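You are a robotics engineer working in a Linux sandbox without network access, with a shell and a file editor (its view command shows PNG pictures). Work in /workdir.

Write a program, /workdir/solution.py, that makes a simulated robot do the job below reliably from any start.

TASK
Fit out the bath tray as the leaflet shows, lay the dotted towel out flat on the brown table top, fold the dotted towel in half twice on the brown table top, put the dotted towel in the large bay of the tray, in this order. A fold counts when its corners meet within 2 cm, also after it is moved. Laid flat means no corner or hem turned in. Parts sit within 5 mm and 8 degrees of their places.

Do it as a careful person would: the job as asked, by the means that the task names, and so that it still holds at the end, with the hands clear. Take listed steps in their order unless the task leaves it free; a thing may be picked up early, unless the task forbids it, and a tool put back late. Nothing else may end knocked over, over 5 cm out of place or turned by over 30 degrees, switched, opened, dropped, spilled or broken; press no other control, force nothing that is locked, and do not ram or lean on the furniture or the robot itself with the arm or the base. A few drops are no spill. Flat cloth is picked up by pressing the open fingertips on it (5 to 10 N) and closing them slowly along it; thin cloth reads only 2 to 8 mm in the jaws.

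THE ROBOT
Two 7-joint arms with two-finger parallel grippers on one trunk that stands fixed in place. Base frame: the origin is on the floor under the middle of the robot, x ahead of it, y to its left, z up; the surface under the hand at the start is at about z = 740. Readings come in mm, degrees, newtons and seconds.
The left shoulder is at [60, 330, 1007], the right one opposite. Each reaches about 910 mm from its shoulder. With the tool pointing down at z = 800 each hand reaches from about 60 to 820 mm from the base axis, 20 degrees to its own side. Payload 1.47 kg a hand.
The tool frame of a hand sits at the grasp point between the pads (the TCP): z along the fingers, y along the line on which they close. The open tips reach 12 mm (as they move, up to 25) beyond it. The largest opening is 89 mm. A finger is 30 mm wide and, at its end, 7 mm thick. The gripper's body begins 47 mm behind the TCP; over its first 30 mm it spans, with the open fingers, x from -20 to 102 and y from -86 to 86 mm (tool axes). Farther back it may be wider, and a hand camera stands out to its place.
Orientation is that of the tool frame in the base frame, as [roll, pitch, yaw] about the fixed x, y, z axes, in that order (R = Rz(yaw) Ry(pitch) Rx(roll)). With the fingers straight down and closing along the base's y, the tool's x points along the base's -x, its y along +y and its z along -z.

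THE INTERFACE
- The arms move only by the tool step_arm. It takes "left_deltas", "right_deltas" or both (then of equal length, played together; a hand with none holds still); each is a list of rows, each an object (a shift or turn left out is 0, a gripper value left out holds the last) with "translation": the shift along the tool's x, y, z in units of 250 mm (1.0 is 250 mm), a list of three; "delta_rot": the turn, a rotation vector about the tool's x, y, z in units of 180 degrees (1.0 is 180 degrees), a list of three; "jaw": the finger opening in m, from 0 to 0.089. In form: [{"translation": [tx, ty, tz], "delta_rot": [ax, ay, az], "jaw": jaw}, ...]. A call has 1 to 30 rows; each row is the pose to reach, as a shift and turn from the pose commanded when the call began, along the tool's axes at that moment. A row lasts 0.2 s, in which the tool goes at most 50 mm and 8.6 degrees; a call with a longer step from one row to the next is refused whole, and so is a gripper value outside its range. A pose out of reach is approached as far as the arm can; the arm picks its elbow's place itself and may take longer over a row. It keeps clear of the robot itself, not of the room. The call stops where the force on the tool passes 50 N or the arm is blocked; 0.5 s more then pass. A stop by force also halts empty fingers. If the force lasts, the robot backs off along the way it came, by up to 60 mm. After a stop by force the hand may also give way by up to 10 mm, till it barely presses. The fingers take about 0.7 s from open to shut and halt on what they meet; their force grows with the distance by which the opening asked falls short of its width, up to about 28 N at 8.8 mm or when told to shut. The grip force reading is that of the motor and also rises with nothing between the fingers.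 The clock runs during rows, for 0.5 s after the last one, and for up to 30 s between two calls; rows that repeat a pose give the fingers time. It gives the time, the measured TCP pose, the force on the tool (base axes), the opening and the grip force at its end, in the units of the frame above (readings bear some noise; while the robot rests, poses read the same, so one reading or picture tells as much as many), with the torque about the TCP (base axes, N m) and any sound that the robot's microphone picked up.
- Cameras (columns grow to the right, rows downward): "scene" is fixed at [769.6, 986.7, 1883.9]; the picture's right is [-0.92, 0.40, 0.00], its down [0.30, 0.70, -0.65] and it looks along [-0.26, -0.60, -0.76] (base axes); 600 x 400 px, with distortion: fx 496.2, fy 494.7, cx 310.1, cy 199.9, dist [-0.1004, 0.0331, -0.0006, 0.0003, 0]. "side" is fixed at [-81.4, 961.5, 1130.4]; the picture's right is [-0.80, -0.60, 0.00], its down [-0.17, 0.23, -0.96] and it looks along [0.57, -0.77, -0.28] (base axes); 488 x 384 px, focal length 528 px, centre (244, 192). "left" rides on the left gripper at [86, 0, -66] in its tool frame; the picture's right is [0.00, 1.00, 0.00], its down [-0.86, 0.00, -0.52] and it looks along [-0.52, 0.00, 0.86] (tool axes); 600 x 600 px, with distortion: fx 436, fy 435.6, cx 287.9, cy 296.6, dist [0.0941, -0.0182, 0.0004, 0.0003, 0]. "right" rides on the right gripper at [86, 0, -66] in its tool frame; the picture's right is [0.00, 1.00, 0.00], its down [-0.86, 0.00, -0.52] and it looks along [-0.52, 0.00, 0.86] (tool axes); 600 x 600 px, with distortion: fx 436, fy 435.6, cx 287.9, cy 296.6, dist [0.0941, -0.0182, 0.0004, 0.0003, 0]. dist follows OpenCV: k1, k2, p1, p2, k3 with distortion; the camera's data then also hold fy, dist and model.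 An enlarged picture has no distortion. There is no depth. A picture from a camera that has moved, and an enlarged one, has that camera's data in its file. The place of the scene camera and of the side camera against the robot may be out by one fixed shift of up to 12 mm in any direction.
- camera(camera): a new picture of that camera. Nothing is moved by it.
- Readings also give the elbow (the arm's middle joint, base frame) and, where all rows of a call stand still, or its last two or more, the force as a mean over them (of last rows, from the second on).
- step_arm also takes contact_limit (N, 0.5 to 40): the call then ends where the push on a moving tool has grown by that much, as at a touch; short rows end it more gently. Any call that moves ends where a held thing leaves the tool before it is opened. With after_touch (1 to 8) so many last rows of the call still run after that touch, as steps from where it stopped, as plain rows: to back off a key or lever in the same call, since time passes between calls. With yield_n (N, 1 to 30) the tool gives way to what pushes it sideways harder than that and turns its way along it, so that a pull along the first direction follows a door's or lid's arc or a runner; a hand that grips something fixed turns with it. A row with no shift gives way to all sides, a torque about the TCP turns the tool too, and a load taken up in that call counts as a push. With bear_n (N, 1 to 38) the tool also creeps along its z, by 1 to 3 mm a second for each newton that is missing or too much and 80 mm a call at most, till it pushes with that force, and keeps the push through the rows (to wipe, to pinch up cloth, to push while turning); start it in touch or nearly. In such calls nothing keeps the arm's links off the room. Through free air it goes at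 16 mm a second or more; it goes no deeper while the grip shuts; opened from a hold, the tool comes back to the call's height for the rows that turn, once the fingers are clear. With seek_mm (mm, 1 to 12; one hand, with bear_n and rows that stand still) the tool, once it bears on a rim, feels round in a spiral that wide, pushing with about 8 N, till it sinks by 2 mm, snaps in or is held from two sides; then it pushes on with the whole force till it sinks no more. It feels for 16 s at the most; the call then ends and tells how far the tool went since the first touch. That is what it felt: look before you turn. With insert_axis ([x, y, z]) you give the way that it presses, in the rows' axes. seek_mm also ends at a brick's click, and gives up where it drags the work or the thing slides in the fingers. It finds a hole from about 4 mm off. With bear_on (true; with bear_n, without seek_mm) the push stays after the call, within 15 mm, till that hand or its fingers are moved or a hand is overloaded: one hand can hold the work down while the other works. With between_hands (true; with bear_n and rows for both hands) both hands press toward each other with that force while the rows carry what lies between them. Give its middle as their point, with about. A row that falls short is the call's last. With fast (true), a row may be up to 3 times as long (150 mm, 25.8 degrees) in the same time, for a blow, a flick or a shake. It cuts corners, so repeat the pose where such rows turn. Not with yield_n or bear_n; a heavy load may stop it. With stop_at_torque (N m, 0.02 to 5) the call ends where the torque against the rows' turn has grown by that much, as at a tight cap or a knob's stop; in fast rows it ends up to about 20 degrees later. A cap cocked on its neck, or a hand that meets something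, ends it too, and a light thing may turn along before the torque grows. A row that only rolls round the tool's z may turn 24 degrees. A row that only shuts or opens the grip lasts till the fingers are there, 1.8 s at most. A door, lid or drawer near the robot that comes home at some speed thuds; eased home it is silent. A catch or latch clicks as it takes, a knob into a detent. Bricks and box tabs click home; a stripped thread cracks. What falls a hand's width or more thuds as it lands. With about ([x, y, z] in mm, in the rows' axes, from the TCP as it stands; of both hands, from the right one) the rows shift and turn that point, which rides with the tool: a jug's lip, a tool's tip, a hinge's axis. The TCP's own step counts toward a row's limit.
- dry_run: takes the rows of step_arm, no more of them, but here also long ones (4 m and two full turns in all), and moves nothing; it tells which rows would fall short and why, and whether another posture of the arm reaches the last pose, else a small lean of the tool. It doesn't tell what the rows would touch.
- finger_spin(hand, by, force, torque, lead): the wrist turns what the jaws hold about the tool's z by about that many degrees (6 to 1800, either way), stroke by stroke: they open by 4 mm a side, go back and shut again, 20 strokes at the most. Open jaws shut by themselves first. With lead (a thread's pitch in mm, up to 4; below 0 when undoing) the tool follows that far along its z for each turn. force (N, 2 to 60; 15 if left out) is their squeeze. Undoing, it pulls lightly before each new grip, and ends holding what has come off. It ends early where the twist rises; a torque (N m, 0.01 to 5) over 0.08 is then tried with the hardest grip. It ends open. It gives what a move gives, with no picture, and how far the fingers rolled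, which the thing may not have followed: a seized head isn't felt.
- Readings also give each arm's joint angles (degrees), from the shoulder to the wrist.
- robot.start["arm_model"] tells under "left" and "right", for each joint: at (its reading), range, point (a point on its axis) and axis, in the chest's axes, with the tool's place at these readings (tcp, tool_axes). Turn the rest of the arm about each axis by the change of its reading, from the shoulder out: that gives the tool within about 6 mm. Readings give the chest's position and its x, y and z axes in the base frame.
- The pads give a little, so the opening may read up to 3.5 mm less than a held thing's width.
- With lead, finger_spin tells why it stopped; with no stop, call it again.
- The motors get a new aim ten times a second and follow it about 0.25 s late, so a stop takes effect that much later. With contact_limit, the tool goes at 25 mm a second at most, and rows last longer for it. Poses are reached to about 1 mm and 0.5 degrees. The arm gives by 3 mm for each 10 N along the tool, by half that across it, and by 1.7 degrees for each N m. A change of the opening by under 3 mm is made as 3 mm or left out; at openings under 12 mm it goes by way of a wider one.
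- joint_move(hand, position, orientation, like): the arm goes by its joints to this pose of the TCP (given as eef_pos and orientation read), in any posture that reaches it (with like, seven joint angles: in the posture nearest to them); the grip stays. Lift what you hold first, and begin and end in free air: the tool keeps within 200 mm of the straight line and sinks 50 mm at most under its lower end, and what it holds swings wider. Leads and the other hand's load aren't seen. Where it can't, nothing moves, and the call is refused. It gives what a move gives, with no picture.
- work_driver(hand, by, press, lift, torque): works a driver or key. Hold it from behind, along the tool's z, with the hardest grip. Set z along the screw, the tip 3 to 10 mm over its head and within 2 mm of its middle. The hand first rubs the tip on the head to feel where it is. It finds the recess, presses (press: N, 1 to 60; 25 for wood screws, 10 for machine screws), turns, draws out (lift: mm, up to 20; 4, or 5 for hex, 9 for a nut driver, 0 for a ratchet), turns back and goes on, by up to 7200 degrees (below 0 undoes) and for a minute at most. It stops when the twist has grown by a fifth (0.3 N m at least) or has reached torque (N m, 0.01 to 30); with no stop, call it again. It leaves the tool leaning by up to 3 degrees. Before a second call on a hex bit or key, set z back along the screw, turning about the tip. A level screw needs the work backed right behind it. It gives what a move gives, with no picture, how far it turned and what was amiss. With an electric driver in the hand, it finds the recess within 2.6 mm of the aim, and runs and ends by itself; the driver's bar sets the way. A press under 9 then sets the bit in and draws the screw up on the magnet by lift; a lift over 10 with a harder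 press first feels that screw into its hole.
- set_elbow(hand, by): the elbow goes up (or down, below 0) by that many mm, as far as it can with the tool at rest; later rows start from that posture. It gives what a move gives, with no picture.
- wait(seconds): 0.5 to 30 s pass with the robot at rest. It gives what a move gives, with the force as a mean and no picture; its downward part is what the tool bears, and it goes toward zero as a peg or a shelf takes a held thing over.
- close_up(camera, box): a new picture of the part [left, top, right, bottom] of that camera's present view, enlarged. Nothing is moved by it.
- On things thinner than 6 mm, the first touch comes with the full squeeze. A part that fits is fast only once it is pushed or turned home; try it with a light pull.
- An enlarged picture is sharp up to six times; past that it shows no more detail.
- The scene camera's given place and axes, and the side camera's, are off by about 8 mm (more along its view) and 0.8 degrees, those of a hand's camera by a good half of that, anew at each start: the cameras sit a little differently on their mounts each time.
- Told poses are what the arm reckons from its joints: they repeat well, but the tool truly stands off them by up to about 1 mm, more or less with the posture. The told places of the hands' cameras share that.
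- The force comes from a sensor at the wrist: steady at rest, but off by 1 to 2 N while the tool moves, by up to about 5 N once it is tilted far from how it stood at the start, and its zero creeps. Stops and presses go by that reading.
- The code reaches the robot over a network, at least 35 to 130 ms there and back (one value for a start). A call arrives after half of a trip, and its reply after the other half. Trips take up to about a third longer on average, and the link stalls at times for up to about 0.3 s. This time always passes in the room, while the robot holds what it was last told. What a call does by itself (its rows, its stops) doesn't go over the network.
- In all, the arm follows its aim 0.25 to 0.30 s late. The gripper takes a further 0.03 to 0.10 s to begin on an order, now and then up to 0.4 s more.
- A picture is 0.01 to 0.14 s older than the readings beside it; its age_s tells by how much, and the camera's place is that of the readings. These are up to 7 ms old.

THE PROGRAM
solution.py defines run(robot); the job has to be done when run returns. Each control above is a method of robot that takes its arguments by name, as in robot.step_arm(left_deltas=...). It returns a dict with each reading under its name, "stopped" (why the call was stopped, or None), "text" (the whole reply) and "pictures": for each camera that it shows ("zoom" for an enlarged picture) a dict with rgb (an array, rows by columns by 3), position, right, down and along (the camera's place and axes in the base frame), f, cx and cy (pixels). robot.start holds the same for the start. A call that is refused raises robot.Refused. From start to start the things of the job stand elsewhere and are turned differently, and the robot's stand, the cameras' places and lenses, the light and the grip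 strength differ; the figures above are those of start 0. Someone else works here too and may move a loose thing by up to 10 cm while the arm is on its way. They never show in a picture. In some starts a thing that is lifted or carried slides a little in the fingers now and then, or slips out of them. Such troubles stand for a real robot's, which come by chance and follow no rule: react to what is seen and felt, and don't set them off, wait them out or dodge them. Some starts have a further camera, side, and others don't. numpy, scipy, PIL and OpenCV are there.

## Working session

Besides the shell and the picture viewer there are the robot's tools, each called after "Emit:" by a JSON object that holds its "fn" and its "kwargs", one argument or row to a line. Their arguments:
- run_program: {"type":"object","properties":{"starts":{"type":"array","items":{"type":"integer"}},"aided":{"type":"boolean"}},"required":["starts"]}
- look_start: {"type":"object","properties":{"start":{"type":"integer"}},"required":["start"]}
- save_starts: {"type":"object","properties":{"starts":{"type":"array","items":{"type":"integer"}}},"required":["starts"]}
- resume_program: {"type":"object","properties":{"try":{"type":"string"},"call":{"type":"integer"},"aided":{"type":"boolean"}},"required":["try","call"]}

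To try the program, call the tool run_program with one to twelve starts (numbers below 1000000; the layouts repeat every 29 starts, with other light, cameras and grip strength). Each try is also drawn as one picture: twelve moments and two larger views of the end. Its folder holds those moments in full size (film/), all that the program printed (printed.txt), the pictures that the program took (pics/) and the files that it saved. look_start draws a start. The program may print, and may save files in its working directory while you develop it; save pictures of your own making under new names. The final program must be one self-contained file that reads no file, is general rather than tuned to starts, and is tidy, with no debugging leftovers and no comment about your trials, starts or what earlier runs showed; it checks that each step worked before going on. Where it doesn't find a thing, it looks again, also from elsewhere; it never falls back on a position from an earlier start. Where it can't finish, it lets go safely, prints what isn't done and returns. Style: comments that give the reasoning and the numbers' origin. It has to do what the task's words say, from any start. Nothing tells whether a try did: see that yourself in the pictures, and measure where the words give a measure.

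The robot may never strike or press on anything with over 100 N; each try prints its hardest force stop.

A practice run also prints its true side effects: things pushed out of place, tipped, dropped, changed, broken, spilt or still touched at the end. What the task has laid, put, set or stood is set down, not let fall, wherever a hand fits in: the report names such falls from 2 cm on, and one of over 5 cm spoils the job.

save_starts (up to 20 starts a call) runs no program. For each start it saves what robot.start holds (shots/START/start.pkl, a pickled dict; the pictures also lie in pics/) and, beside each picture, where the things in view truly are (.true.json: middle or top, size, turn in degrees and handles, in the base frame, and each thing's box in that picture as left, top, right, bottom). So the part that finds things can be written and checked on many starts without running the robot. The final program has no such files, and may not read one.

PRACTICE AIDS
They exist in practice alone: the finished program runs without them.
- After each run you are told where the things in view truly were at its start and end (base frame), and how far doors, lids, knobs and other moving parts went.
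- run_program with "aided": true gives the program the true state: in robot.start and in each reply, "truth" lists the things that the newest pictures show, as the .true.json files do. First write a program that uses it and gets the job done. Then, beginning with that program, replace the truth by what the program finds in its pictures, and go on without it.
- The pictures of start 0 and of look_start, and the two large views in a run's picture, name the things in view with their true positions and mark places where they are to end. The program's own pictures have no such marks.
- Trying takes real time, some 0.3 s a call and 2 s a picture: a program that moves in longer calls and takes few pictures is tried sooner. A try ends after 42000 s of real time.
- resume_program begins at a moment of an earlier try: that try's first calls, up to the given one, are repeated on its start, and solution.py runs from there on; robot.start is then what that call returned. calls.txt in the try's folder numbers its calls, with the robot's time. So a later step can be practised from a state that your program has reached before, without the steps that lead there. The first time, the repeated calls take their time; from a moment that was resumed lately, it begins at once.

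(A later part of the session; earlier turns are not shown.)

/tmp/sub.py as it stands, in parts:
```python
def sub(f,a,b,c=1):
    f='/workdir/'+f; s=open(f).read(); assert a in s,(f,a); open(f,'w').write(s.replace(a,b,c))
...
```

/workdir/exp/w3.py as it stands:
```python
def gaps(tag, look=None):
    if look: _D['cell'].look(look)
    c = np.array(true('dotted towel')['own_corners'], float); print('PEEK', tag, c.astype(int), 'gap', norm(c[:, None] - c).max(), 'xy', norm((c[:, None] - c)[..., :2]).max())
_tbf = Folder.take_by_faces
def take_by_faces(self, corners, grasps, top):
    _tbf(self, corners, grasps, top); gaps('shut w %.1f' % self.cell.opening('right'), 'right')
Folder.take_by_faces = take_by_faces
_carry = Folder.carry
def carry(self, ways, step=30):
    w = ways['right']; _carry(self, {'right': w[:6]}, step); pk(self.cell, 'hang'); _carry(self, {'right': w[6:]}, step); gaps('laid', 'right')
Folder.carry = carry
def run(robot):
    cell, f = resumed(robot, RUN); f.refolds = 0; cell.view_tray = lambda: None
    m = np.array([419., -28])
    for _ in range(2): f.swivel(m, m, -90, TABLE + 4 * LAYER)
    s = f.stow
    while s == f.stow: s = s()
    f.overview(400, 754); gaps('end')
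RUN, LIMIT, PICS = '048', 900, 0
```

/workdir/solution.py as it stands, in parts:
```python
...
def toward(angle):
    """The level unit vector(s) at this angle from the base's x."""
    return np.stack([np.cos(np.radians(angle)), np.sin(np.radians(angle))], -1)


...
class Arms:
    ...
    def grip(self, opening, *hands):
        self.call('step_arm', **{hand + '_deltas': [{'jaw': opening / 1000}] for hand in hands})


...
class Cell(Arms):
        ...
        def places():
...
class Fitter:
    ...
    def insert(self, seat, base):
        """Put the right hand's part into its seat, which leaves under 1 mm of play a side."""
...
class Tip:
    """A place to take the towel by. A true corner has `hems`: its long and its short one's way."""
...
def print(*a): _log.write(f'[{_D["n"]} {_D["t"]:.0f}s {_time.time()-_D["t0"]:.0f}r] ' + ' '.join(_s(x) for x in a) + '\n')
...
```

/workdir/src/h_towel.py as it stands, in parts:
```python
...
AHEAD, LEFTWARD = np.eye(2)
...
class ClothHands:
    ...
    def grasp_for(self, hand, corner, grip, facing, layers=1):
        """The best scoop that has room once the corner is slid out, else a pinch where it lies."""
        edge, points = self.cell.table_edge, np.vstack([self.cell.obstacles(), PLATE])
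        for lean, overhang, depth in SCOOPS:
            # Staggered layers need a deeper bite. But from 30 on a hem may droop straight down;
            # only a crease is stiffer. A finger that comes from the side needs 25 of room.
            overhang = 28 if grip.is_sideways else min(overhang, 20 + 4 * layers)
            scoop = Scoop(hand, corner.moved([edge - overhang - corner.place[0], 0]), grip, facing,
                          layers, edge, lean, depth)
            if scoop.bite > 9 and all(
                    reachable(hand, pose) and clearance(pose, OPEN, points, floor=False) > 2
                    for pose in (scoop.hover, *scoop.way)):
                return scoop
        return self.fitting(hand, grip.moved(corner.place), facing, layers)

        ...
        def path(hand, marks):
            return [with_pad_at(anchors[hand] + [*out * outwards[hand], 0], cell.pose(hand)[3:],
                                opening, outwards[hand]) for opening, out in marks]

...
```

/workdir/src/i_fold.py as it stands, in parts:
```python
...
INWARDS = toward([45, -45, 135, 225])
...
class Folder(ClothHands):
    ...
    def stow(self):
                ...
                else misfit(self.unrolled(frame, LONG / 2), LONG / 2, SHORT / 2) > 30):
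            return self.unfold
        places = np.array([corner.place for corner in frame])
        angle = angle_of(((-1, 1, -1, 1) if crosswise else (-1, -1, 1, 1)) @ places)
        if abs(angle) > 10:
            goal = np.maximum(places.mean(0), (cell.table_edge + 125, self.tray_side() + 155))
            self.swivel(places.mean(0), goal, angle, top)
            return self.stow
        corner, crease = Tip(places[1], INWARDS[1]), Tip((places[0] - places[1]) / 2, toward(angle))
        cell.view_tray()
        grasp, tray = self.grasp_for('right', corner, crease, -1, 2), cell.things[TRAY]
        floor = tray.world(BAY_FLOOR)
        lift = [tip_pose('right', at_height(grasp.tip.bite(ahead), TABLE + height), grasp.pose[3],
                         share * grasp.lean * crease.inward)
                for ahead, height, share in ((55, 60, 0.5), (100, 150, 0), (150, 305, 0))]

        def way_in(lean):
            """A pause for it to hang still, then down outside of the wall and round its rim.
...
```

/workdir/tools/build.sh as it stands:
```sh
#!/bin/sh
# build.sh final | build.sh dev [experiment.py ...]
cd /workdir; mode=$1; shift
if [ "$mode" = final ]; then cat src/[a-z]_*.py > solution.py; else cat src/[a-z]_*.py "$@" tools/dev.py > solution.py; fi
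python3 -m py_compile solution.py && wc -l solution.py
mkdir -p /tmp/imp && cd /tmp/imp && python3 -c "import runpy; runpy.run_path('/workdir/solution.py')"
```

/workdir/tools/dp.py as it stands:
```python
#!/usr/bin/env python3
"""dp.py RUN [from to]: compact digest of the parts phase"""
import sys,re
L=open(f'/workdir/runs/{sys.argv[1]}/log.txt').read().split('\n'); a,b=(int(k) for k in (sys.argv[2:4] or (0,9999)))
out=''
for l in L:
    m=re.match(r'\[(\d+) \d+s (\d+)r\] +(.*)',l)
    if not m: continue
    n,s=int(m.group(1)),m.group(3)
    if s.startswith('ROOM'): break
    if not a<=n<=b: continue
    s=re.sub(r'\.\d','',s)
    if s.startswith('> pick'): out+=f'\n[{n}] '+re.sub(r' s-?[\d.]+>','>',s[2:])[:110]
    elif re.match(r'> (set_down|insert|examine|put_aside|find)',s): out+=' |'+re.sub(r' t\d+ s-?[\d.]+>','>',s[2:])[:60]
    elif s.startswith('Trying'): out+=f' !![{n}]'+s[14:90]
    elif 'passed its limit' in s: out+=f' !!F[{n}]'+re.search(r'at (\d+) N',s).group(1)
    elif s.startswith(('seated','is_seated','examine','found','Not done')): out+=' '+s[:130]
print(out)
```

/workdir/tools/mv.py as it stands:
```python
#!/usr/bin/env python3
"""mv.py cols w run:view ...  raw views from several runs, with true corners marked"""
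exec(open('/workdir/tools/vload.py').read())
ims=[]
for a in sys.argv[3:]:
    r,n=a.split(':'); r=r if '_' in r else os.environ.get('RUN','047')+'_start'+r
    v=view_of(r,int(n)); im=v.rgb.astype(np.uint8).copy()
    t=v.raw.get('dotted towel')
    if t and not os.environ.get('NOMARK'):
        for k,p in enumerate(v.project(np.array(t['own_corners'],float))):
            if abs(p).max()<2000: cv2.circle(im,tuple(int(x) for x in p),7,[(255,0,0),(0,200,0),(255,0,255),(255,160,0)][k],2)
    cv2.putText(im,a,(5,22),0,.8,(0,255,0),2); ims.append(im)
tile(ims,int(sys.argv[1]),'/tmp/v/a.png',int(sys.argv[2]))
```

View /tmp/v/a.png

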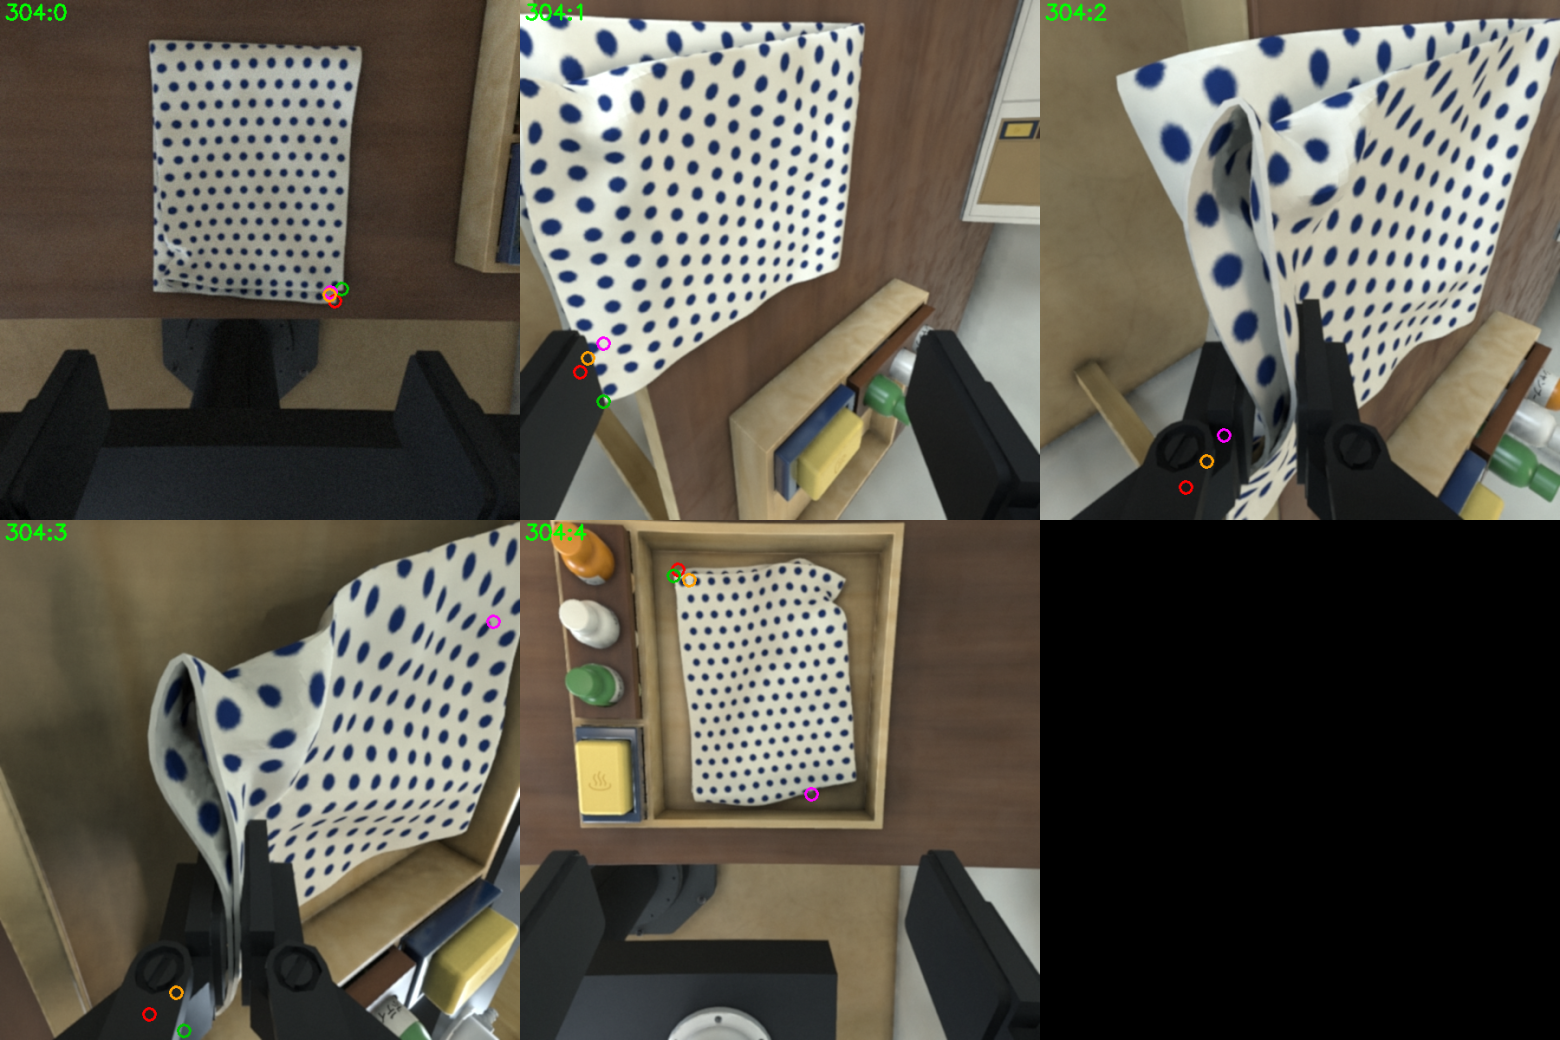

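```bash
cd /workdir && python3 - <<'E'
import sys; sys.path.insert(0,'tools')
from sub import *
sub('src/h_towel.py',"overhang = 28 if grip.is_sideways else min(overhang, 20 + 4 * layers)","overhang = 28 if grip.is_sideways else min(overhang, 24)")
sub('src/i_fold.py',"""        corner, crease = Tip(places[1], INWARDS[1]), Tip((places[0] - places[1]) / 2, toward(angle))
""","""        corner = Tip(np.array([places[:2, 0].min(), places[1, 1]]), INWARDS[1])
        crease = Tip((places[0] - places[1]) * LEFTWARD / 2, toward(angle))
""")
E
sh tools/build.sh dev exp/r.py exp/w3.py && python3 -c "import ast;ast.parse(open('solution.py').read());print('ok')"
```

```text
2976 solution.py
ok
```

Emit:
{"fn": "resume_program", "kwargs": {
  "try": "048_start304",
  "call": 382,
  "aided": true
}}

```text
start 304: the program ran to its end; ended at 922 s after 34 calls; force stops 0; side effects: none; picture: runs/053_start304/film.png
truly, at the start (base frame, mm): bottle stand middle [423.0, 249.0, 765.0], turned -146.0 degrees; small shampoo bottle middle [602.0, 292.0, 785.0], turned -131.0 degrees; small conditioner bottle middle [706.0, 352.0, 785.0], turned 52.0 degrees; small body wash bottle middle [535.0, 245.0, 785.0], turned 42.0 degrees; blue soap dish middle [464.0, 437.0, 765.0], turned -133.0 degrees; yuzu soap middle [547.0, 156.0, 753.0], turned 16.0 degrees; dotted towel middle [502.0, 14.0, 760.0], its own corners [[527.0, 22.0, 741.0], [618.0, -38.0, 748.0], [395.0, 24.0, 756.0], [334.0, 52.0, 741.0]], 24% lying open; brown table top top [640.0, -50.0, 740.0], turned -90.0 degrees; large bay of the tray top [475.0, -380.0, 746.0], turned -90.0 degrees; cypress bath tray middle [475.0, -350.0, 761.0], turned -90.0 degrees
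truly, at the end (base frame, mm): bottle stand middle [521.0, -242.0, 771.0], turned 90.0 degrees; small shampoo bottle middle [569.0, -243.0, 791.0], turned -140.0 degrees; small conditioner bottle middle [520.0, -243.0, 791.0], turned 40.0 degrees; small body wash bottle middle [474.0, -242.0, 791.0], turned 26.0 degrees; blue soap dish middle [396.0, -241.0, 771.0], turned -90.0 degrees; yuzu soap middle [397.0, -242.0, 801.0], turned -91.0 degrees; dotted towel middle [479.0, -377.0, 750.0], its own corners [[583.0, -301.0, 753.0], [567.0, -292.0, 759.0], [578.0, -309.0, 747.0], [581.0, -308.0, 747.0]], 27% lying open; brown table top top [640.0, -50.0, 740.0], turned -90.0 degrees; large bay of the tray top [475.0, -380.0, 746.0], turned -90.0 degrees; cypress bath tray middle [475.0, -350.0, 761.0], turned -90.0 degrees
```

```bash
cd /workdir && grep -v '  \. ' runs/053_start304/log.txt | cut -c1-220; RUN=053 python3 tools/mv.py 2 520 304:1 304:2 304:3 304:4
```

```text
[0 0s 1r] ROOM [642.4,53.0] [27.0,260.1]
[0 0s 1r] > swivel [419.0,-28.0] [419.0,-28.0] -90 747.6
[5 857s 24r] > swivel [419.0,-28.0] [419.0,-28.0] -90 747.6
[10 869s 47r] > stow
[13 876s 53r]   look left view0
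[13 876s 53r] TOP view0 area 0.262 [[310,-103,748],[322,-107,754],[316,-100,741],[314,-99,742]] open 0.26 top 761.0  frame [[309,-107],[323,59],[516,-109],[523,50]] sides [207,201,167,159] blunt [4,2,3,1] tips [<C- 513,-
[13 876s 53r] > take_by_faces [<pt 309,59 a-45 s1.00 f1.0>] [right:S[<pt 271,-24 a-2 s1.00 f1.0>,-1] l45 b22] 747.6
[13 876s 53r] > slide {right:<pt 350,-25 a-2 s1.00 f1.0>} {right:[[-40.5,0.0]]} 747.6 0
[21 893s 76r]   look right view1
[23 901s 97r] > take
[24 901s 98r]   look right view2
[24 901s 98r] PEEK shut w 4.8 [[266,-102,752],[277,-108,755],[272,-98,743],[270,-97,743]] gap 17.7 xy 13.0
[30 915s 181r]   look right view3
[30 915s 181r] PEEK laid [[572,-303,783],[557,-292,781],[571,-312,771],[570,-310,776]] gap 26.4 xy 24.4
[34 922s 194r]   look right view4
[34 922s 194r] TOP view4 area 0.262 [[583,-301,753],[567,-292,759],[578,-309,747],[581,-308,747]] open 0.27 top 771.0  frame [[373,-457],[377,-301],[575,-462],[582,-292]] sides [202,205,156,170] blunt [1,2,1,9] tips [<C-
[34 922s 194r] PEEK end [[583,-301,753],[567,-292,759],[578,-309,747],[581,-308,747]] gap 24.4 xy 21.3
[34 922s 194r] END
```

View /tmp/v/a.png

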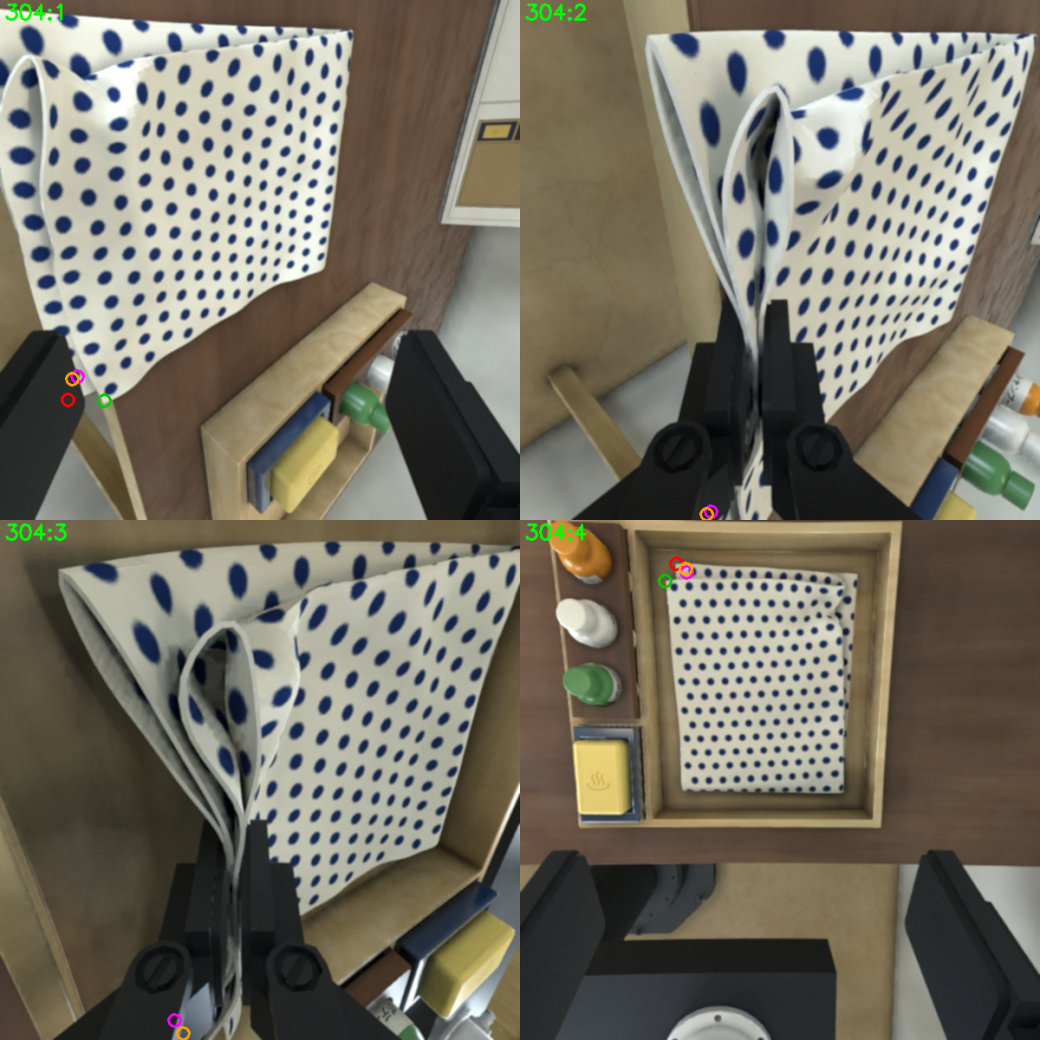

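```bash
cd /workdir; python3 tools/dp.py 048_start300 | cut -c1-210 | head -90
```

```text
[28] pick left <bottle stand [404,432,765] y8 t0> [404,432,781,188,-0,-0] |set_down left <bottle stand [435,75,765] y0>
[41] pick right <bottle stand [435,75,765] y0 t0> [435,75,789,-180,0,0] |insert <bottle stand [472,-291,771] y0> tray !![51]the move was stopped: stopped in row 12 (right hand): the held thing left th |examine 
[60] pick left <bottle stand [452,-211,765] y-5 t0> [454,-201,784,174,-4,-39] !![68]the jaws did not close on the bottle stand. |examine bottle stand [472,-291,771] examined bottle stand <bottle stand [451,-215
[83] pick left <bottle stand [451,-215,765] y-6 t0> [453,-205,784,173,-4,-39] !![91]the jaws did not close on the bottle stand. |examine bottle stand [472,-291,771] examined bottle stand <bottle stand [448,-225
[106] pick left <bottle stand [448,-225,765] y-4 t0> [449,-215,784,175,-3,-39] !![114]the jaws did not close on the bottle stand.
[123] pick left <green bottle [613,226,785] y0 t0> [613,226,806,150,0,0] |set_down left <green bottle [435,75,785] y0>
[136] pick right <green bottle [435,75,785] y0 t0> [435,75,806,-135,0,0] |insert <green bottle [423,-291,791] y-44> bottle stand !![147]the bottle stand is no longer where it was. |set_down right <green bottle 
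[154] pick right <green bottle [435,75,785] y-45 t0> [435,75,806,-135,0,-0] |insert <green bottle [423,-291,791] y-89> bottle stand !![164]the bottle stand is no longer where it was. |set_down right <green bott
[171] pick right <green bottle [435,75,785] y-89 t0> [435,75,806,-134,-0,-0] |insert <green bottle [423,-291,791] y-134> bottle stand !![181]the bottle stand is no longer where it was. |set_down right <green bo
[188] pick right <green bottle [435,75,785] y-134 t0> [435,75,806,-134,0,-0] |insert <green bottle [423,-291,791] y-179> bottle stand !![198]the bottle stand is no longer where it was. |set_down right <green bo
[205] pick right <green bottle [435,75,785] y-179 t0> [435,75,806,-134,-0,-0] |insert <green bottle [423,-291,791] y135> bottle stand !![215]the bottle stand is no longer where it was. |set_down right <green bo
[222] pick right <green bottle [435,75,785] y135 t0> [435,75,806,-134,-0,-0] |insert <green bottle [423,-291,791] y90> bottle stand !![232]the bottle stand is no longer where it was. |set_down right <green bott
[239] pick right <green bottle [435,75,785] y90 t0> [435,75,806,-134,-0,-0] |insert <green bottle [423,-291,791] y45> bottle stand !![249]the bottle stand is no longer where it was. |set_down right <green bottl
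[256] pick right <green bottle [435,75,785] y45 t0> [435,75,806,-134,-0,-0] |insert <green bottle [423,-291,791] y0> bottle stand !![266]the bottle stand is no longer where it was. |set_down right <green bottle
[273] pick right <green bottle [435,75,785] y0 t0> [435,75,806,-134,-0,-0] |insert <green bottle [423,-291,791] y-44> bottle stand !![283]the bottle stand is no longer where it was. |set_down right <green bottl
[288] pick right <white bottle [365,170,785] y0 t0> [365,170,806,-120,0,0] |insert <white bottle [472,-291,791] y-59> bottle stand !![299]the bottle stand is no longer where it was. |set_down right <white bottl
[306] pick right <white bottle [345,165,785] y-59 t0> [345,165,806,-119,-0,0] |insert <white bottle [472,-291,791] y-119> bottle stand !![316]the bottle stand is no longer where it was. |set_down right <white b
[323] pick right <white bottle [345,165,785] y-119 t0> [345,165,806,-119,0,-0] |insert <white bottle [472,-291,791] y-179> bottle stand !![333]the bottle stand is no longer where it was. |set_down right <white 
[340] pick right <white bottle [345,165,785] y-179 t0> [345,165,806,-119,0,0] |insert <white bottle [472,-291,791] y120> bottle stand !![350]the bottle stand is no longer where it was. |set_down right <white bo
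[357] pick right <white bottle [345,165,785] y120 t0> [345,165,806,-119,0,0] |insert <white bottle [472,-291,791] y60> bottle stand !![367]the bottle stand is no longer where it was. |set_down right <white bott
[374] pick right <white bottle [345,165,785] y60 t0> [345,165,806,-119,-0,-0] |insert <white bottle [472,-291,791] y0> bottle stand !![384]the bottle stand is no longer where it was. |set_down right <white bott
[391] pick right <white bottle [345,165,785] y0 t0> [345,165,806,-119,0,0] |insert <white bottle [472,-291,791] y-59> bottle stand !![401]the bottle stand is no longer where it was. |set_down right <white bottl
[408] pick right <white bottle [345,165,785] y-59 t0> [345,165,806,-119,0,0] |insert <white bottle [472,-291,791] y-119> bottle stand !![417]the move was stopped: stopped in row 4 (right hand): the held thing l
[427] pick right <white bottle [345,169,785] y0 t0> [345,169,806,-120,0,0] |insert <white bottle [472,-291,791] y-59> bottle stand !![439]the bottle stand is no longer where it was. |set_down right <white bottl
[446] pick right <white bottle [345,165,785] y-60 t0> [345,165,806,-120,0,-0] |insert <white bottle [472,-291,791] y-119> bottle stand !![456]the bottle stand is no longer where it was. |set_down right <white b
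[461] pick right <orange bottle [356,284,785] y0 t0> [356,284,806,-120,0,0] |insert <orange bottle [520,-291,791] y-59> bottle stand !![471]the bottle stand is no longer where it was. |set_down right <orange bo
[478] pick right <orange bottle [450,-180,785] y-59 t0> [450,-180,806,-164,-0,-0] !![483]the fingers met something on their way to the orange bottle. |examine orange bottle [451,-180,785] examined orange bottle
[493] pick right <orange bottle [451,-179,785] y0 t0> [451,-179,806,-165,0,0] |insert <orange bottle [520,-291,791] y-14> bottle stand !![503]the bottle stand is no longer where it was. |set_down right <orange 
[510] pick right <orange bottle [450,-180,785] y-14 t0> [450,-180,806,-164,-0,0] !![515]the fingers met something on their way to the orange bottle. |examine orange bottle [451,-179,785] examined orange bottle 
[525] pick right <orange bottle [451,-179,785] y0 t0> [451,-179,806,-165,0,0] |insert <orange bottle [520,-291,791] y-14> bottle stand !![535]the bottle stand is no longer where it was. |set_down right <orange 
[542] pick right <orange bottle [450,-180,785] y-14 t0> [450,-180,806,-164,0,0] |insert <orange bottle [520,-291,791] y-29> bottle stand !![552]the bottle stand is no longer where it was. |set_down right <orang
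[559] pick right <orange bottle [450,-180,785] y-29 t0> [450,-180,806,-164,-0,0] !![564]the fingers met something on their way to the orange bottle. |examine orange bottle [451,-180,785] examined orange bottle 
[574] pick right <orange bottle [451,-180,785] y0 t0> [451,-180,806,-165,0,0] !![579]the fingers met something on their way to the orange bottle. |examine orange bottle [451,-181,785] examined orange bottle <or
[589] pick right <orange bottle [451,-180,785] y0 t0> [451,-180,806,-165,0,0] |insert <orange bottle [520,-291,791] y-14> bottle stand !![599]the bottle stand is no longer where it was. |set_down right <orange 
[606] pick right <orange bottle [450,-180,785] y-14 t0> [450,-180,806,-164,-0,0] !![608]the orange bottle is no longer where it was.
[608] pick left <soap dish [746,183,765] y71 t0> [744,184,781,251,7,-2] |set_down left <soap dish [450,-180,765] y0>
[621] pick right <soap dish [450,-180,765] y0 t0> [450,-180,789,-180,0,0] !![625]the soap dish has moved.
[627] pick right <soap dish [451,-152,765] y-3 t0> [451,-152,789,-183,0,-0] |insert <soap dish [346,-291,771] y0> tray |examine soap dish [345,-303,771] examined soap dish None true[346,-300,798] y1 t17 |examin
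```

```bash
cd /workdir && cat src/f_parts.py
```

```text
# ---------------------------------------------------------------------------------------------
# Fitting out the tray
# ---------------------------------------------------------------------------------------------

# The leaflet's steps in its order: the part, what it goes into, where its middle then is in
# that thing's axes, and how deep it goes in.
LEAFLET_STEPS = ((STAND, TRAY, (47.1, 108, 10), 36),
                 (GREEN, STAND, (-HOLE_PITCH, 0, 20), 50),
                 (PLAIN, STAND, (0, 0, 20), 50),
                 (ORANGE, STAND, (HOLE_PITCH, 0, 20), 50),
                 (DISH, TRAY, (-78.4, 108, 10), 36),
                 (SOAP, DISH, (0, 0, 30), 8))

# How far below a part's top the fingertips go. It leaves some 22 mm of pad for a part that
# slides; the price is that the part sinks the last 2 to 10 mm into its seat by itself.
GRIP_DEPTH = {STAND: 23, DISH: 23, SOAP: 21, GREEN: 48, PLAIN: 48, ORANGE: 48}
HELD = (1, 1, 4, 0.3, 1.5, 0.5)         # how far a part may be from where the jaws took it


def carried(hand, grasp, part, goal):
    """The pose at which a part, taken with this grasp, stands at the goal."""
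    spin = goal.axes @ part.axes.T
    place = goal.centre + spin @ (grasp[:3] - part.centre)
    return in_range(hand, pose_from(place, spin @ tool_axes(grasp), 0))


def settled(axes):
    """These axes, levelled so that the side that is lowest lies flat."""
    top = max([*axes.T, *-axes.T], key=lambda axis: axis[2])
    return Rotation.align_vectors([UP], [top])[0].as_matrix() @ axes


def width_in_jaws(part, pose):
    return part.shape.size[abs(tool_axes(pose)[:, 1] @ part.axes).argmax()]


def backed_off(pose, distance):
    return shifted(pose, -distance * tool_axes(pose)[:, 2])


def hover_over(grasp):
    """Above the grasp, with the open fingertips higher than any part."""
    pose = backed_off(grasp, 45)
    return lifted_to(pose, max(pose[2], TABLE + 135))


class Fitter:
    """Puts the six parts into the tray.

    Only the right hand reaches the tray and mostly only the left one the parts, so the left
    hand sets each part down where the right one can take it.
    """

    def __init__(self, cell):
        self.cell = cell
        self.doubted = set()    # the parts that were once looked at anew for being unsure

    # Planning ----------------------------------------------------------------------------------

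    def awkwardness(self, hand, pose, part, points):
        """A cost for having the open hand round a part at this pose; infinite if it cannot be."""
        if not (reachable(hand, pose) and reachable(hand, shifted(hover_over(pose), 50 * UP))):
            return np.inf
        opening = width_in_jaws(part, pose) + 14
        gap = min(clearance(pose, opening, points), clearance(hover_over(pose), OPEN, points),
                  clearance(pose, opening, self.cell.leaflet, floor=False) - 10)
        on_cloth = clearance(pose, opening, self.cell.heap) < 3
        return np.inf if gap < 2 else (3 * max(14 - gap, 0) + 25 * on_cloth
                                       + 0.08 * abs(wrist_roll(hand, pose)))

    def grasps(self, hand, part, may_lean):
        """Costs and poses for taking an upright part, cheapest first."""
        shape = part.shape
        points = self.cell.obstacles(shape)
        spins = np.arange(0, 360, 90 if shape is SOAP and may_lean else shape.period or 15)
        pitches = range(-48, 49, 12) if may_lean else [0]
        rolls = range(-40, 41, 8) if may_lean and shape.period else [0]
        offsets = (0, 24, -24) if shape is STAND else [0]
        skews = (0, 20, -20) if may_lean and shape is SOAP else [0]     # the jaws turn it square
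        found = []
        for spin, pitch, roll, offset, skew in grid(spins, pitches, rolls, offsets, skews):
            axes = part.axes @ turn(UP * (spin + skew)) @ turn([roll, 0, 0])
            axes = axes @ tool_axes([0, 0, 0, 0, pitch, 0])
            pad = part.world([offset, 0, shape.size[2] / 2 - GRIP_DEPTH[shape] + 6])
            if shape in (STAND, DISH) and may_lean:
                pad[2] -= 8         # room to spare on the table, for the higher of two tilted pads
            pose = in_range(hand, pose_from(pad, axes, 0))
            width = width_in_jaws(part, pose)
            pose = backed_off(pose, tip_length(width) - 6)
            lowest = hand_parts(pose, width)[0][:, 2].min() - part.skin[:, 2].min()
            pose[2] += max(3 - lowest, 0)
            cost = self.awkwardness(hand, pose, part, points)
            if cost < np.inf and lowest > -6:
                cost += np.abs([pitch, roll, offset, skew]) @ [1, 2, 0.5, 3] + width - shape.size[1]
                found.append((cost, pose))
        return sorted(found, key=lambda pair: pair[0])[:12]

    def cheapest(self, hand, grasps, part, goals, points):
        """The best pair of a grasp and one of these goals, or None."""
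        best = (np.inf, None)
        for (cost, grasp), goal in itertools.product(grasps, goals):
            if cost < best[0]:
                cost += self.awkwardness(hand, carried(hand, grasp, part, goal), goal, points)
                best = min(best, (cost, (grasp, goal)), key=lambda pair: pair[0])
        return best[1]

    def plan_fitting(self, part, seat, base):
        goals = [seat.moved(0, UP * spin) for spin in range(0, 360, part.shape.period or 15)]
        points = self.cell.obstacles(part.shape, base, TRAY)
        return self.cheapest('right', self.grasps('right', part, False)[:4], part, goals, points)

    def free_places(self, shape, rest, *hands):
        """Ways to put a part on bare table within reach of these hands, roomiest first."""
        cell = self.cell
        points = np.vstack([cell.obstacles(shape), cell.heap])
        tree = cKDTree(points[:, :2])
        spots = grid(np.arange(max(cell.table_edge + 45, 300), 720, 15), np.arange(-240, 600, 15))
        for hand in hands:
            spots = spots[norm(spots - shoulder(hand)[:2]) < 670]
        room = np.minimum(tree.query(spots)[0], spots[:, 0] - cell.table_edge + 10)
        merit = np.minimum(room, 115) - 0.04 * norm(spots - cell.things[TRAY].centre[:2])
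        for spot in spots[np.argsort(-merit)[:60]]:
            for yaw in sorted(range(-150, 181, 30), key=abs):
                place = Thing.on_table(shape, spot, turn(UP * yaw) @ rest)
                outline = place.skin[:, :2]
                if tree.query(outline)[0].min() > 14 and outline[:, 0].min() > cell.table_edge + 15:
                    yield place

    def plan_hand_over(self, part, seat, base):
        points = self.cell.obstacles(part.shape)
        for hand in SIDE:
            grasps = self.grasps(hand, part, True)
            for place in self.free_places(part.shape, UPRIGHT, hand, 'right') if grasps else ():
                plan = self.cheapest(hand, grasps, part, [place], points)
                if plan and self.plan_fitting(place, seat, base):
                    return hand, *plan
        raise Trouble(f'no hand can take the {part.shape.name} where it stands')

    def tippings(self, part, pitches=(45, 55, 35)):
        """Hands and grasps that give a fallen part a quarter turn, and how it then rests.

        It is turned about the line of the jaws, so where that cannot right it at once, it is
        first stood on end. The fingers come aslant, between its present top and the next one;
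        from more nearly above they can only take it elsewhere.
        """
        shape = part.shape
        points = self.cell.obstacles(shape)
        rests = [settled(turn(quarter * axis) @ part.axes) for quarter in (90, -90)
                 for axis, size in zip(part.axes.T, shape.size) if abs(axis[2]) < 0.5 and size < 70]
        rests = ([rest for rest in rests if rest[2, 2] > 0.9]
                 or [rest for rest in rests if abs(rest[2, 0]) > 0.9])
        inset = np.maximum(shape.size / 2 - GRIP_DEPTH[shape] + 10, 0)
        for spin, pitch, rest, hand in itertools.product((0, 180), pitches, rests, SIDE):
            next_top, tipped = part.axes @ rest[2], pitch > 30
            pad = part.world((part.axes[2] + tipped * rest[2]) * inset)
            pose = in_range(hand, [*pad, angle_of(next_top) + spin, *-pitch * next_top[:2]])
            pose = backed_off(pose, tip_length(width_in_jaws(part, pose)) - 2)
            after = Thing.on_table(shape, part.centre, rest if tipped else settled(part.axes))
            if (self.awkwardness(hand, pose, part, points) < np.inf
                    and clearance(carried(hand, pose, part, after), OPEN, SHOULDERS) > 2):
                yield hand, pose, after.axes

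    def plan_tipping(self, part):
        points = np.vstack([self.cell.obstacles(part.shape), self.cell.heap])
        for hand, grasp, rest in [*self.tippings(part), *self.tippings(part, (0, 25, -25, -45))]:
            for place in self.free_places(part.shape, rest, hand):
                if (self.cheapest(hand, [(0, grasp)], part, [place], points)
                        and (place.is_upright or any(self.tippings(place)))):
                    return hand, grasp, place
        raise Trouble(f'no hand can stand the {part.shape.name} up where it lies')

    # Handling ----------------------------------------------------------------------------------

    def forget(self, shape, why):
        self.cell.lost[shape] = self.cell.things.pop(shape).centre
        return Trouble(why)

    def pick(self, hand, part, grasp):
        """Look once more from just above, then take the part and lift it."""
        cell, shape = self.cell, part.shape
        cell.park(OTHER[hand])
        cell.travel(hand, hover_over(grasp), OPEN)
        if not cell.recheck(cell.look(hand), shape):
            raise self.forget(shape, f'the {shape.name} is no longer where it was')
        seen = cell.things[shape]
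        if norm(seen.skin - part.skin).max() > 12:
            raise Trouble(f'the {shape.name} has moved')
        grasp, width = carried(hand, grasp, part, seen), width_in_jaws(part, grasp)
        points = np.vstack([cell.obstacles(shape), cell.heap])
        spare = next((gap for gap in (30, 22) if clearance(grasp, width + gap, points) > 4), 14)
        cell.grip(min(width + spare, OPEN), hand)
        cell.move({hand: backed_off(grasp, GRIP_DEPTH[shape] + 18)})
        if cell.glide({hand: grasp}, step=5, contact_limit=8):
            raise self.forget(shape, f'the fingers met something on their way to the {shape.name}')
        # So close up a part may go unrecognised. The jaws tell if a bottle is gone, but not if
        # a long part has been shifted along them.
        if not cell.recheck(cell.look(hand), shape) and shape.period and shape not in self.doubted:
            self.doubted.add(shape)
            raise Trouble(f'the {shape.name} does not show between the fingers')
        if norm(cell.things[shape].centre - seen.centre) > 8:
            raise Trouble(f'the {shape.name} has moved between the fingers')
        cell.things[shape] = seen
        cell.grip(0, hand)
        if not -5 < cell.opening(hand) - width < 9:
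            raise self.forget(shape, f'the jaws did not close on the {shape.name}')
        self.note_grip(hand, cell.things.pop(shape))
        cell.move({hand: shifted(cell.pose(hand), 22 * UP)})

    def note_grip(self, hand, part):
        """The jaws centre a part between them, and square a flat-sided one to themselves."""
        axes = self.cell.axes(hand)
        if part.period:
            across = part.axes[:, abs(axes[:, 1] @ part.axes).argmax()]
            part = part.moved(0, UP * wrap(angle_of(axes[:, 1]) - angle_of(across), 180))
        centre = (part.centre - self.cell.place(hand)) @ axes
        if abs(axes[2, 1]) < 0.05:
            centre[1] = 0
        self.cell.loads[hand] = Thing(part.shape, centre, axes.T @ part.axes)

    def lower(self, hand, put, step):
        """Lower the load toward `put` till it bears; gives how far above `put` it stopped.

        A stop acts a good row late, and each millimetre too far presses with 3 N.
        """
        heights = np.arange(0, self.cell.place(hand)[2] - put[2] - step / 2, step)[::-1]
        path = [shifted(put, height * UP) for height in heights]
        self.cell.play({hand: path}, [None] * len(path), contact_limit=5)
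        return self.cell.place(hand)[2] - put[2]

    def let_go(self, hand, part):
        """Open a little, rise along the fingers, and note where the part should now be."""
        cell = self.cell
        if cell.opening(hand) < 8:
            raise Trouble(f'the {part.shape.name} slipped out')
        cell.grip(min(cell.opening(hand) + 16, OPEN), hand)
        del cell.loads[hand]
        cell.things[part.shape] = part
        pose = cell.pose(hand)
        cell.move({hand: [backed_off(pose, 45), hover_over(pose)]}, step=25)

    def set_down(self, hand, place):
        cell = self.cell
        put = carried(hand, cell.pose(hand), cell.load_at(hand, cell.pose(hand)), place)
        cell.travel(hand, shifted(put, 32 * UP))        # it may have slid by 25 in the jaws
        self.lower(hand, shifted(put, -2 * UP), 2.5)
        self.let_go(hand, place)

    def sight_seat(self, seat, base):
        """Measure the seat and the held part in one picture, so that the camera's error cancels.

        The picture is taken from over the large bay, as the part would hide its seat. Only the
        stand can be measured in the jaws: the other parts are glossy and mirror the tray.
        """
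        cell = self.cell
        holder = cell.things[base]
        put = carried('right', cell.pose('right'), cell.load_at('right', cell.pose('right')), seat)
        aside = cell.things[TRAY].axes @ [-10, -65, seat.sunk + 30]
        cell.travel('right', off_the_stops('right', shifted(put, aside)))
        view, part = cell.look('right'), cell.load_at('right', cell.pose('right'))
        if part.shape is STAND:
            slid = best_of(confirm(view, part.moved(-slide * UP), 2, freedom=HELD)
                           for slide in (0, 4, 8, 12, 16))
            part = slid if is_sure(slid, 1.5) else part
        seen = confirm(view, holder, 3, cell.covers(base), STILL, 0.1)
        if not is_sure(seen):
            raise Trouble(f'the {base.name} is no longer where it was')
        return part, seat.riding(holder, seen)

    def insert(self, seat, base):
        """Put the right hand's part into its seat, which leaves under 1 mm of play a side."""
        cell = self.cell
        part, seat = self.sight_seat(seat, base)
        put = carried('right', cell.pose('right'), part, seat)
        mouth = put[2] + seat.sunk
        tips_clear = cell.things[base].skin[:, 2].max() + tip_length(cell.opening('right')) + 1
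        put = lifted_to(put, max(put[2] - 1, tips_clear))
        cell.move({'right': lifted_to(put, mouth + 26)})
        # A part that has slid in the jaws reaches the bottom early, but not as early as the rim.
        way_in = mouth - put[2]
        deep_enough = max(min(12, way_in - 2), way_in - 12)
        if self.lower('right', put, 2.5) > deep_enough:
            cell.call('step_arm', right_deltas=[{}] * 3, bear_n=4, seek_mm=4)
            if self.lower('right', put, 2.5) > max(deep_enough, 12):
                raise Trouble(f'the {part.shape.name} does not go in')
        self.let_go('right', seat)

    # The steps ---------------------------------------------------------------------------------

    def seat(self, shape, base, place, depth):
        holder = self.cell.things[base]
        return Thing(shape, holder.world(place), holder.axes, depth)

    def is_seated(self, step):
        """Judge from slanting views, in which a part that sits high or askew seems shifted."""
        cell, (shape, base) = self.cell, step[:2]
        for heading in (165, 115):
            view = cell.view_tray(heading)
            seat = cell.things[shape] = self.seat(*step)
            part = confirm(view, seat, 10, cell.covers(shape), least=0.4)
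            # What it sits in has some play of its own, and may have been nudged.
            holder = confirm(view, cell.things[base], 8, cell.covers(base), least=0.2)
            seats = [seat] + [seat.riding(cell.things[base], holder)] * bool(is_sure(holder))
            if is_sure(part, 0.7) and any(norm(part.centre - each.centre) < 4.5 for each in seats):
                return True
        cell.lost[shape] = cell.things.pop(shape).centre
        return False

    def advance(self, step):
        """Do the next thing for this step's part; tells if it is now in its seat."""
        cell, (shape, base) = self.cell, step[:2]
        if shape not in cell.things:
            # It may have slipped out of the jaws right into its seat.
            if norm(cell.lost.get(shape, 0) - self.seat(*step).centre) < 99 and self.is_seated(step):
                return True
            cell.find(shape)
        part, seat = cell.things[shape], self.seat(*step)
        plan = part.is_upright and self.plan_fitting(part, seat, base)
        if plan:
            self.pick('right', part, plan[0])
            self.insert(plan[1], base)
            return self.is_seated(step)
        hand, grasp, spot = (self.plan_hand_over(part, seat, base) if part.is_upright
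                             else self.plan_tipping(part))
        self.pick(hand, part, grasp)
        self.set_down(hand, spot)
        return False

    def put_aside(self, hand):
        """Set the hand's load down on the side that is now lowest."""
        pose = self.cell.pose(hand)
        part = self.cell.load_at(hand, pose)
        points = self.cell.obstacles()
        for place in self.free_places(part.shape, settled(part.axes), hand):
            if self.cheapest(hand, [(0, pose)], part, [place], points):
                return self.set_down(hand, place)
        raise Trouble(f'there is no room to set the {part.shape.name} down')

    def recover(self):
        """Empty the hands and lift them clear."""
        cell = self.cell
        for hand in SIDE:
            if hand in cell.loads:
                cell.grip(0, hand)
                if cell.opening(hand) > 8:
                    if cell.place(hand)[2] < TABLE + 130:       # it may still be in its seat
                        cell.move({hand: shifted(cell.pose(hand), 60 * UP)}, step=20)
                    self.put_aside(hand)
                else:
                    cell.lost[cell.loads.pop(hand).shape] = cell.place(hand)
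            if cell.place(hand)[2] < TABLE + 130:
                cell.grip(min(cell.opening(hand) + 14, OPEN), hand)
                cell.glide({hand: hover_over(cell.pose(hand))})

    def fit(self, step):
        troubled = False
        for _ in range(10):
            try:
                if troubled:
                    self.recover()
                    self.cell.view_tray()
                troubled = False
                if self.advance(step):
                    return True
            except TROUBLES as trouble:
                print(f'Trying again: {trouble}.')
                troubled = True
        with contextlib.suppress(*TROUBLES):
            self.recover()
        return False

    def fit_out(self):
        """Follow the leaflet's steps; gives the parts that could not be fitted."""
        left_out = []
        for step in LEAFLET_STEPS:
            if step[1] in left_out or not self.fit(step):
                left_out.append(step[0])
        return left_out
```

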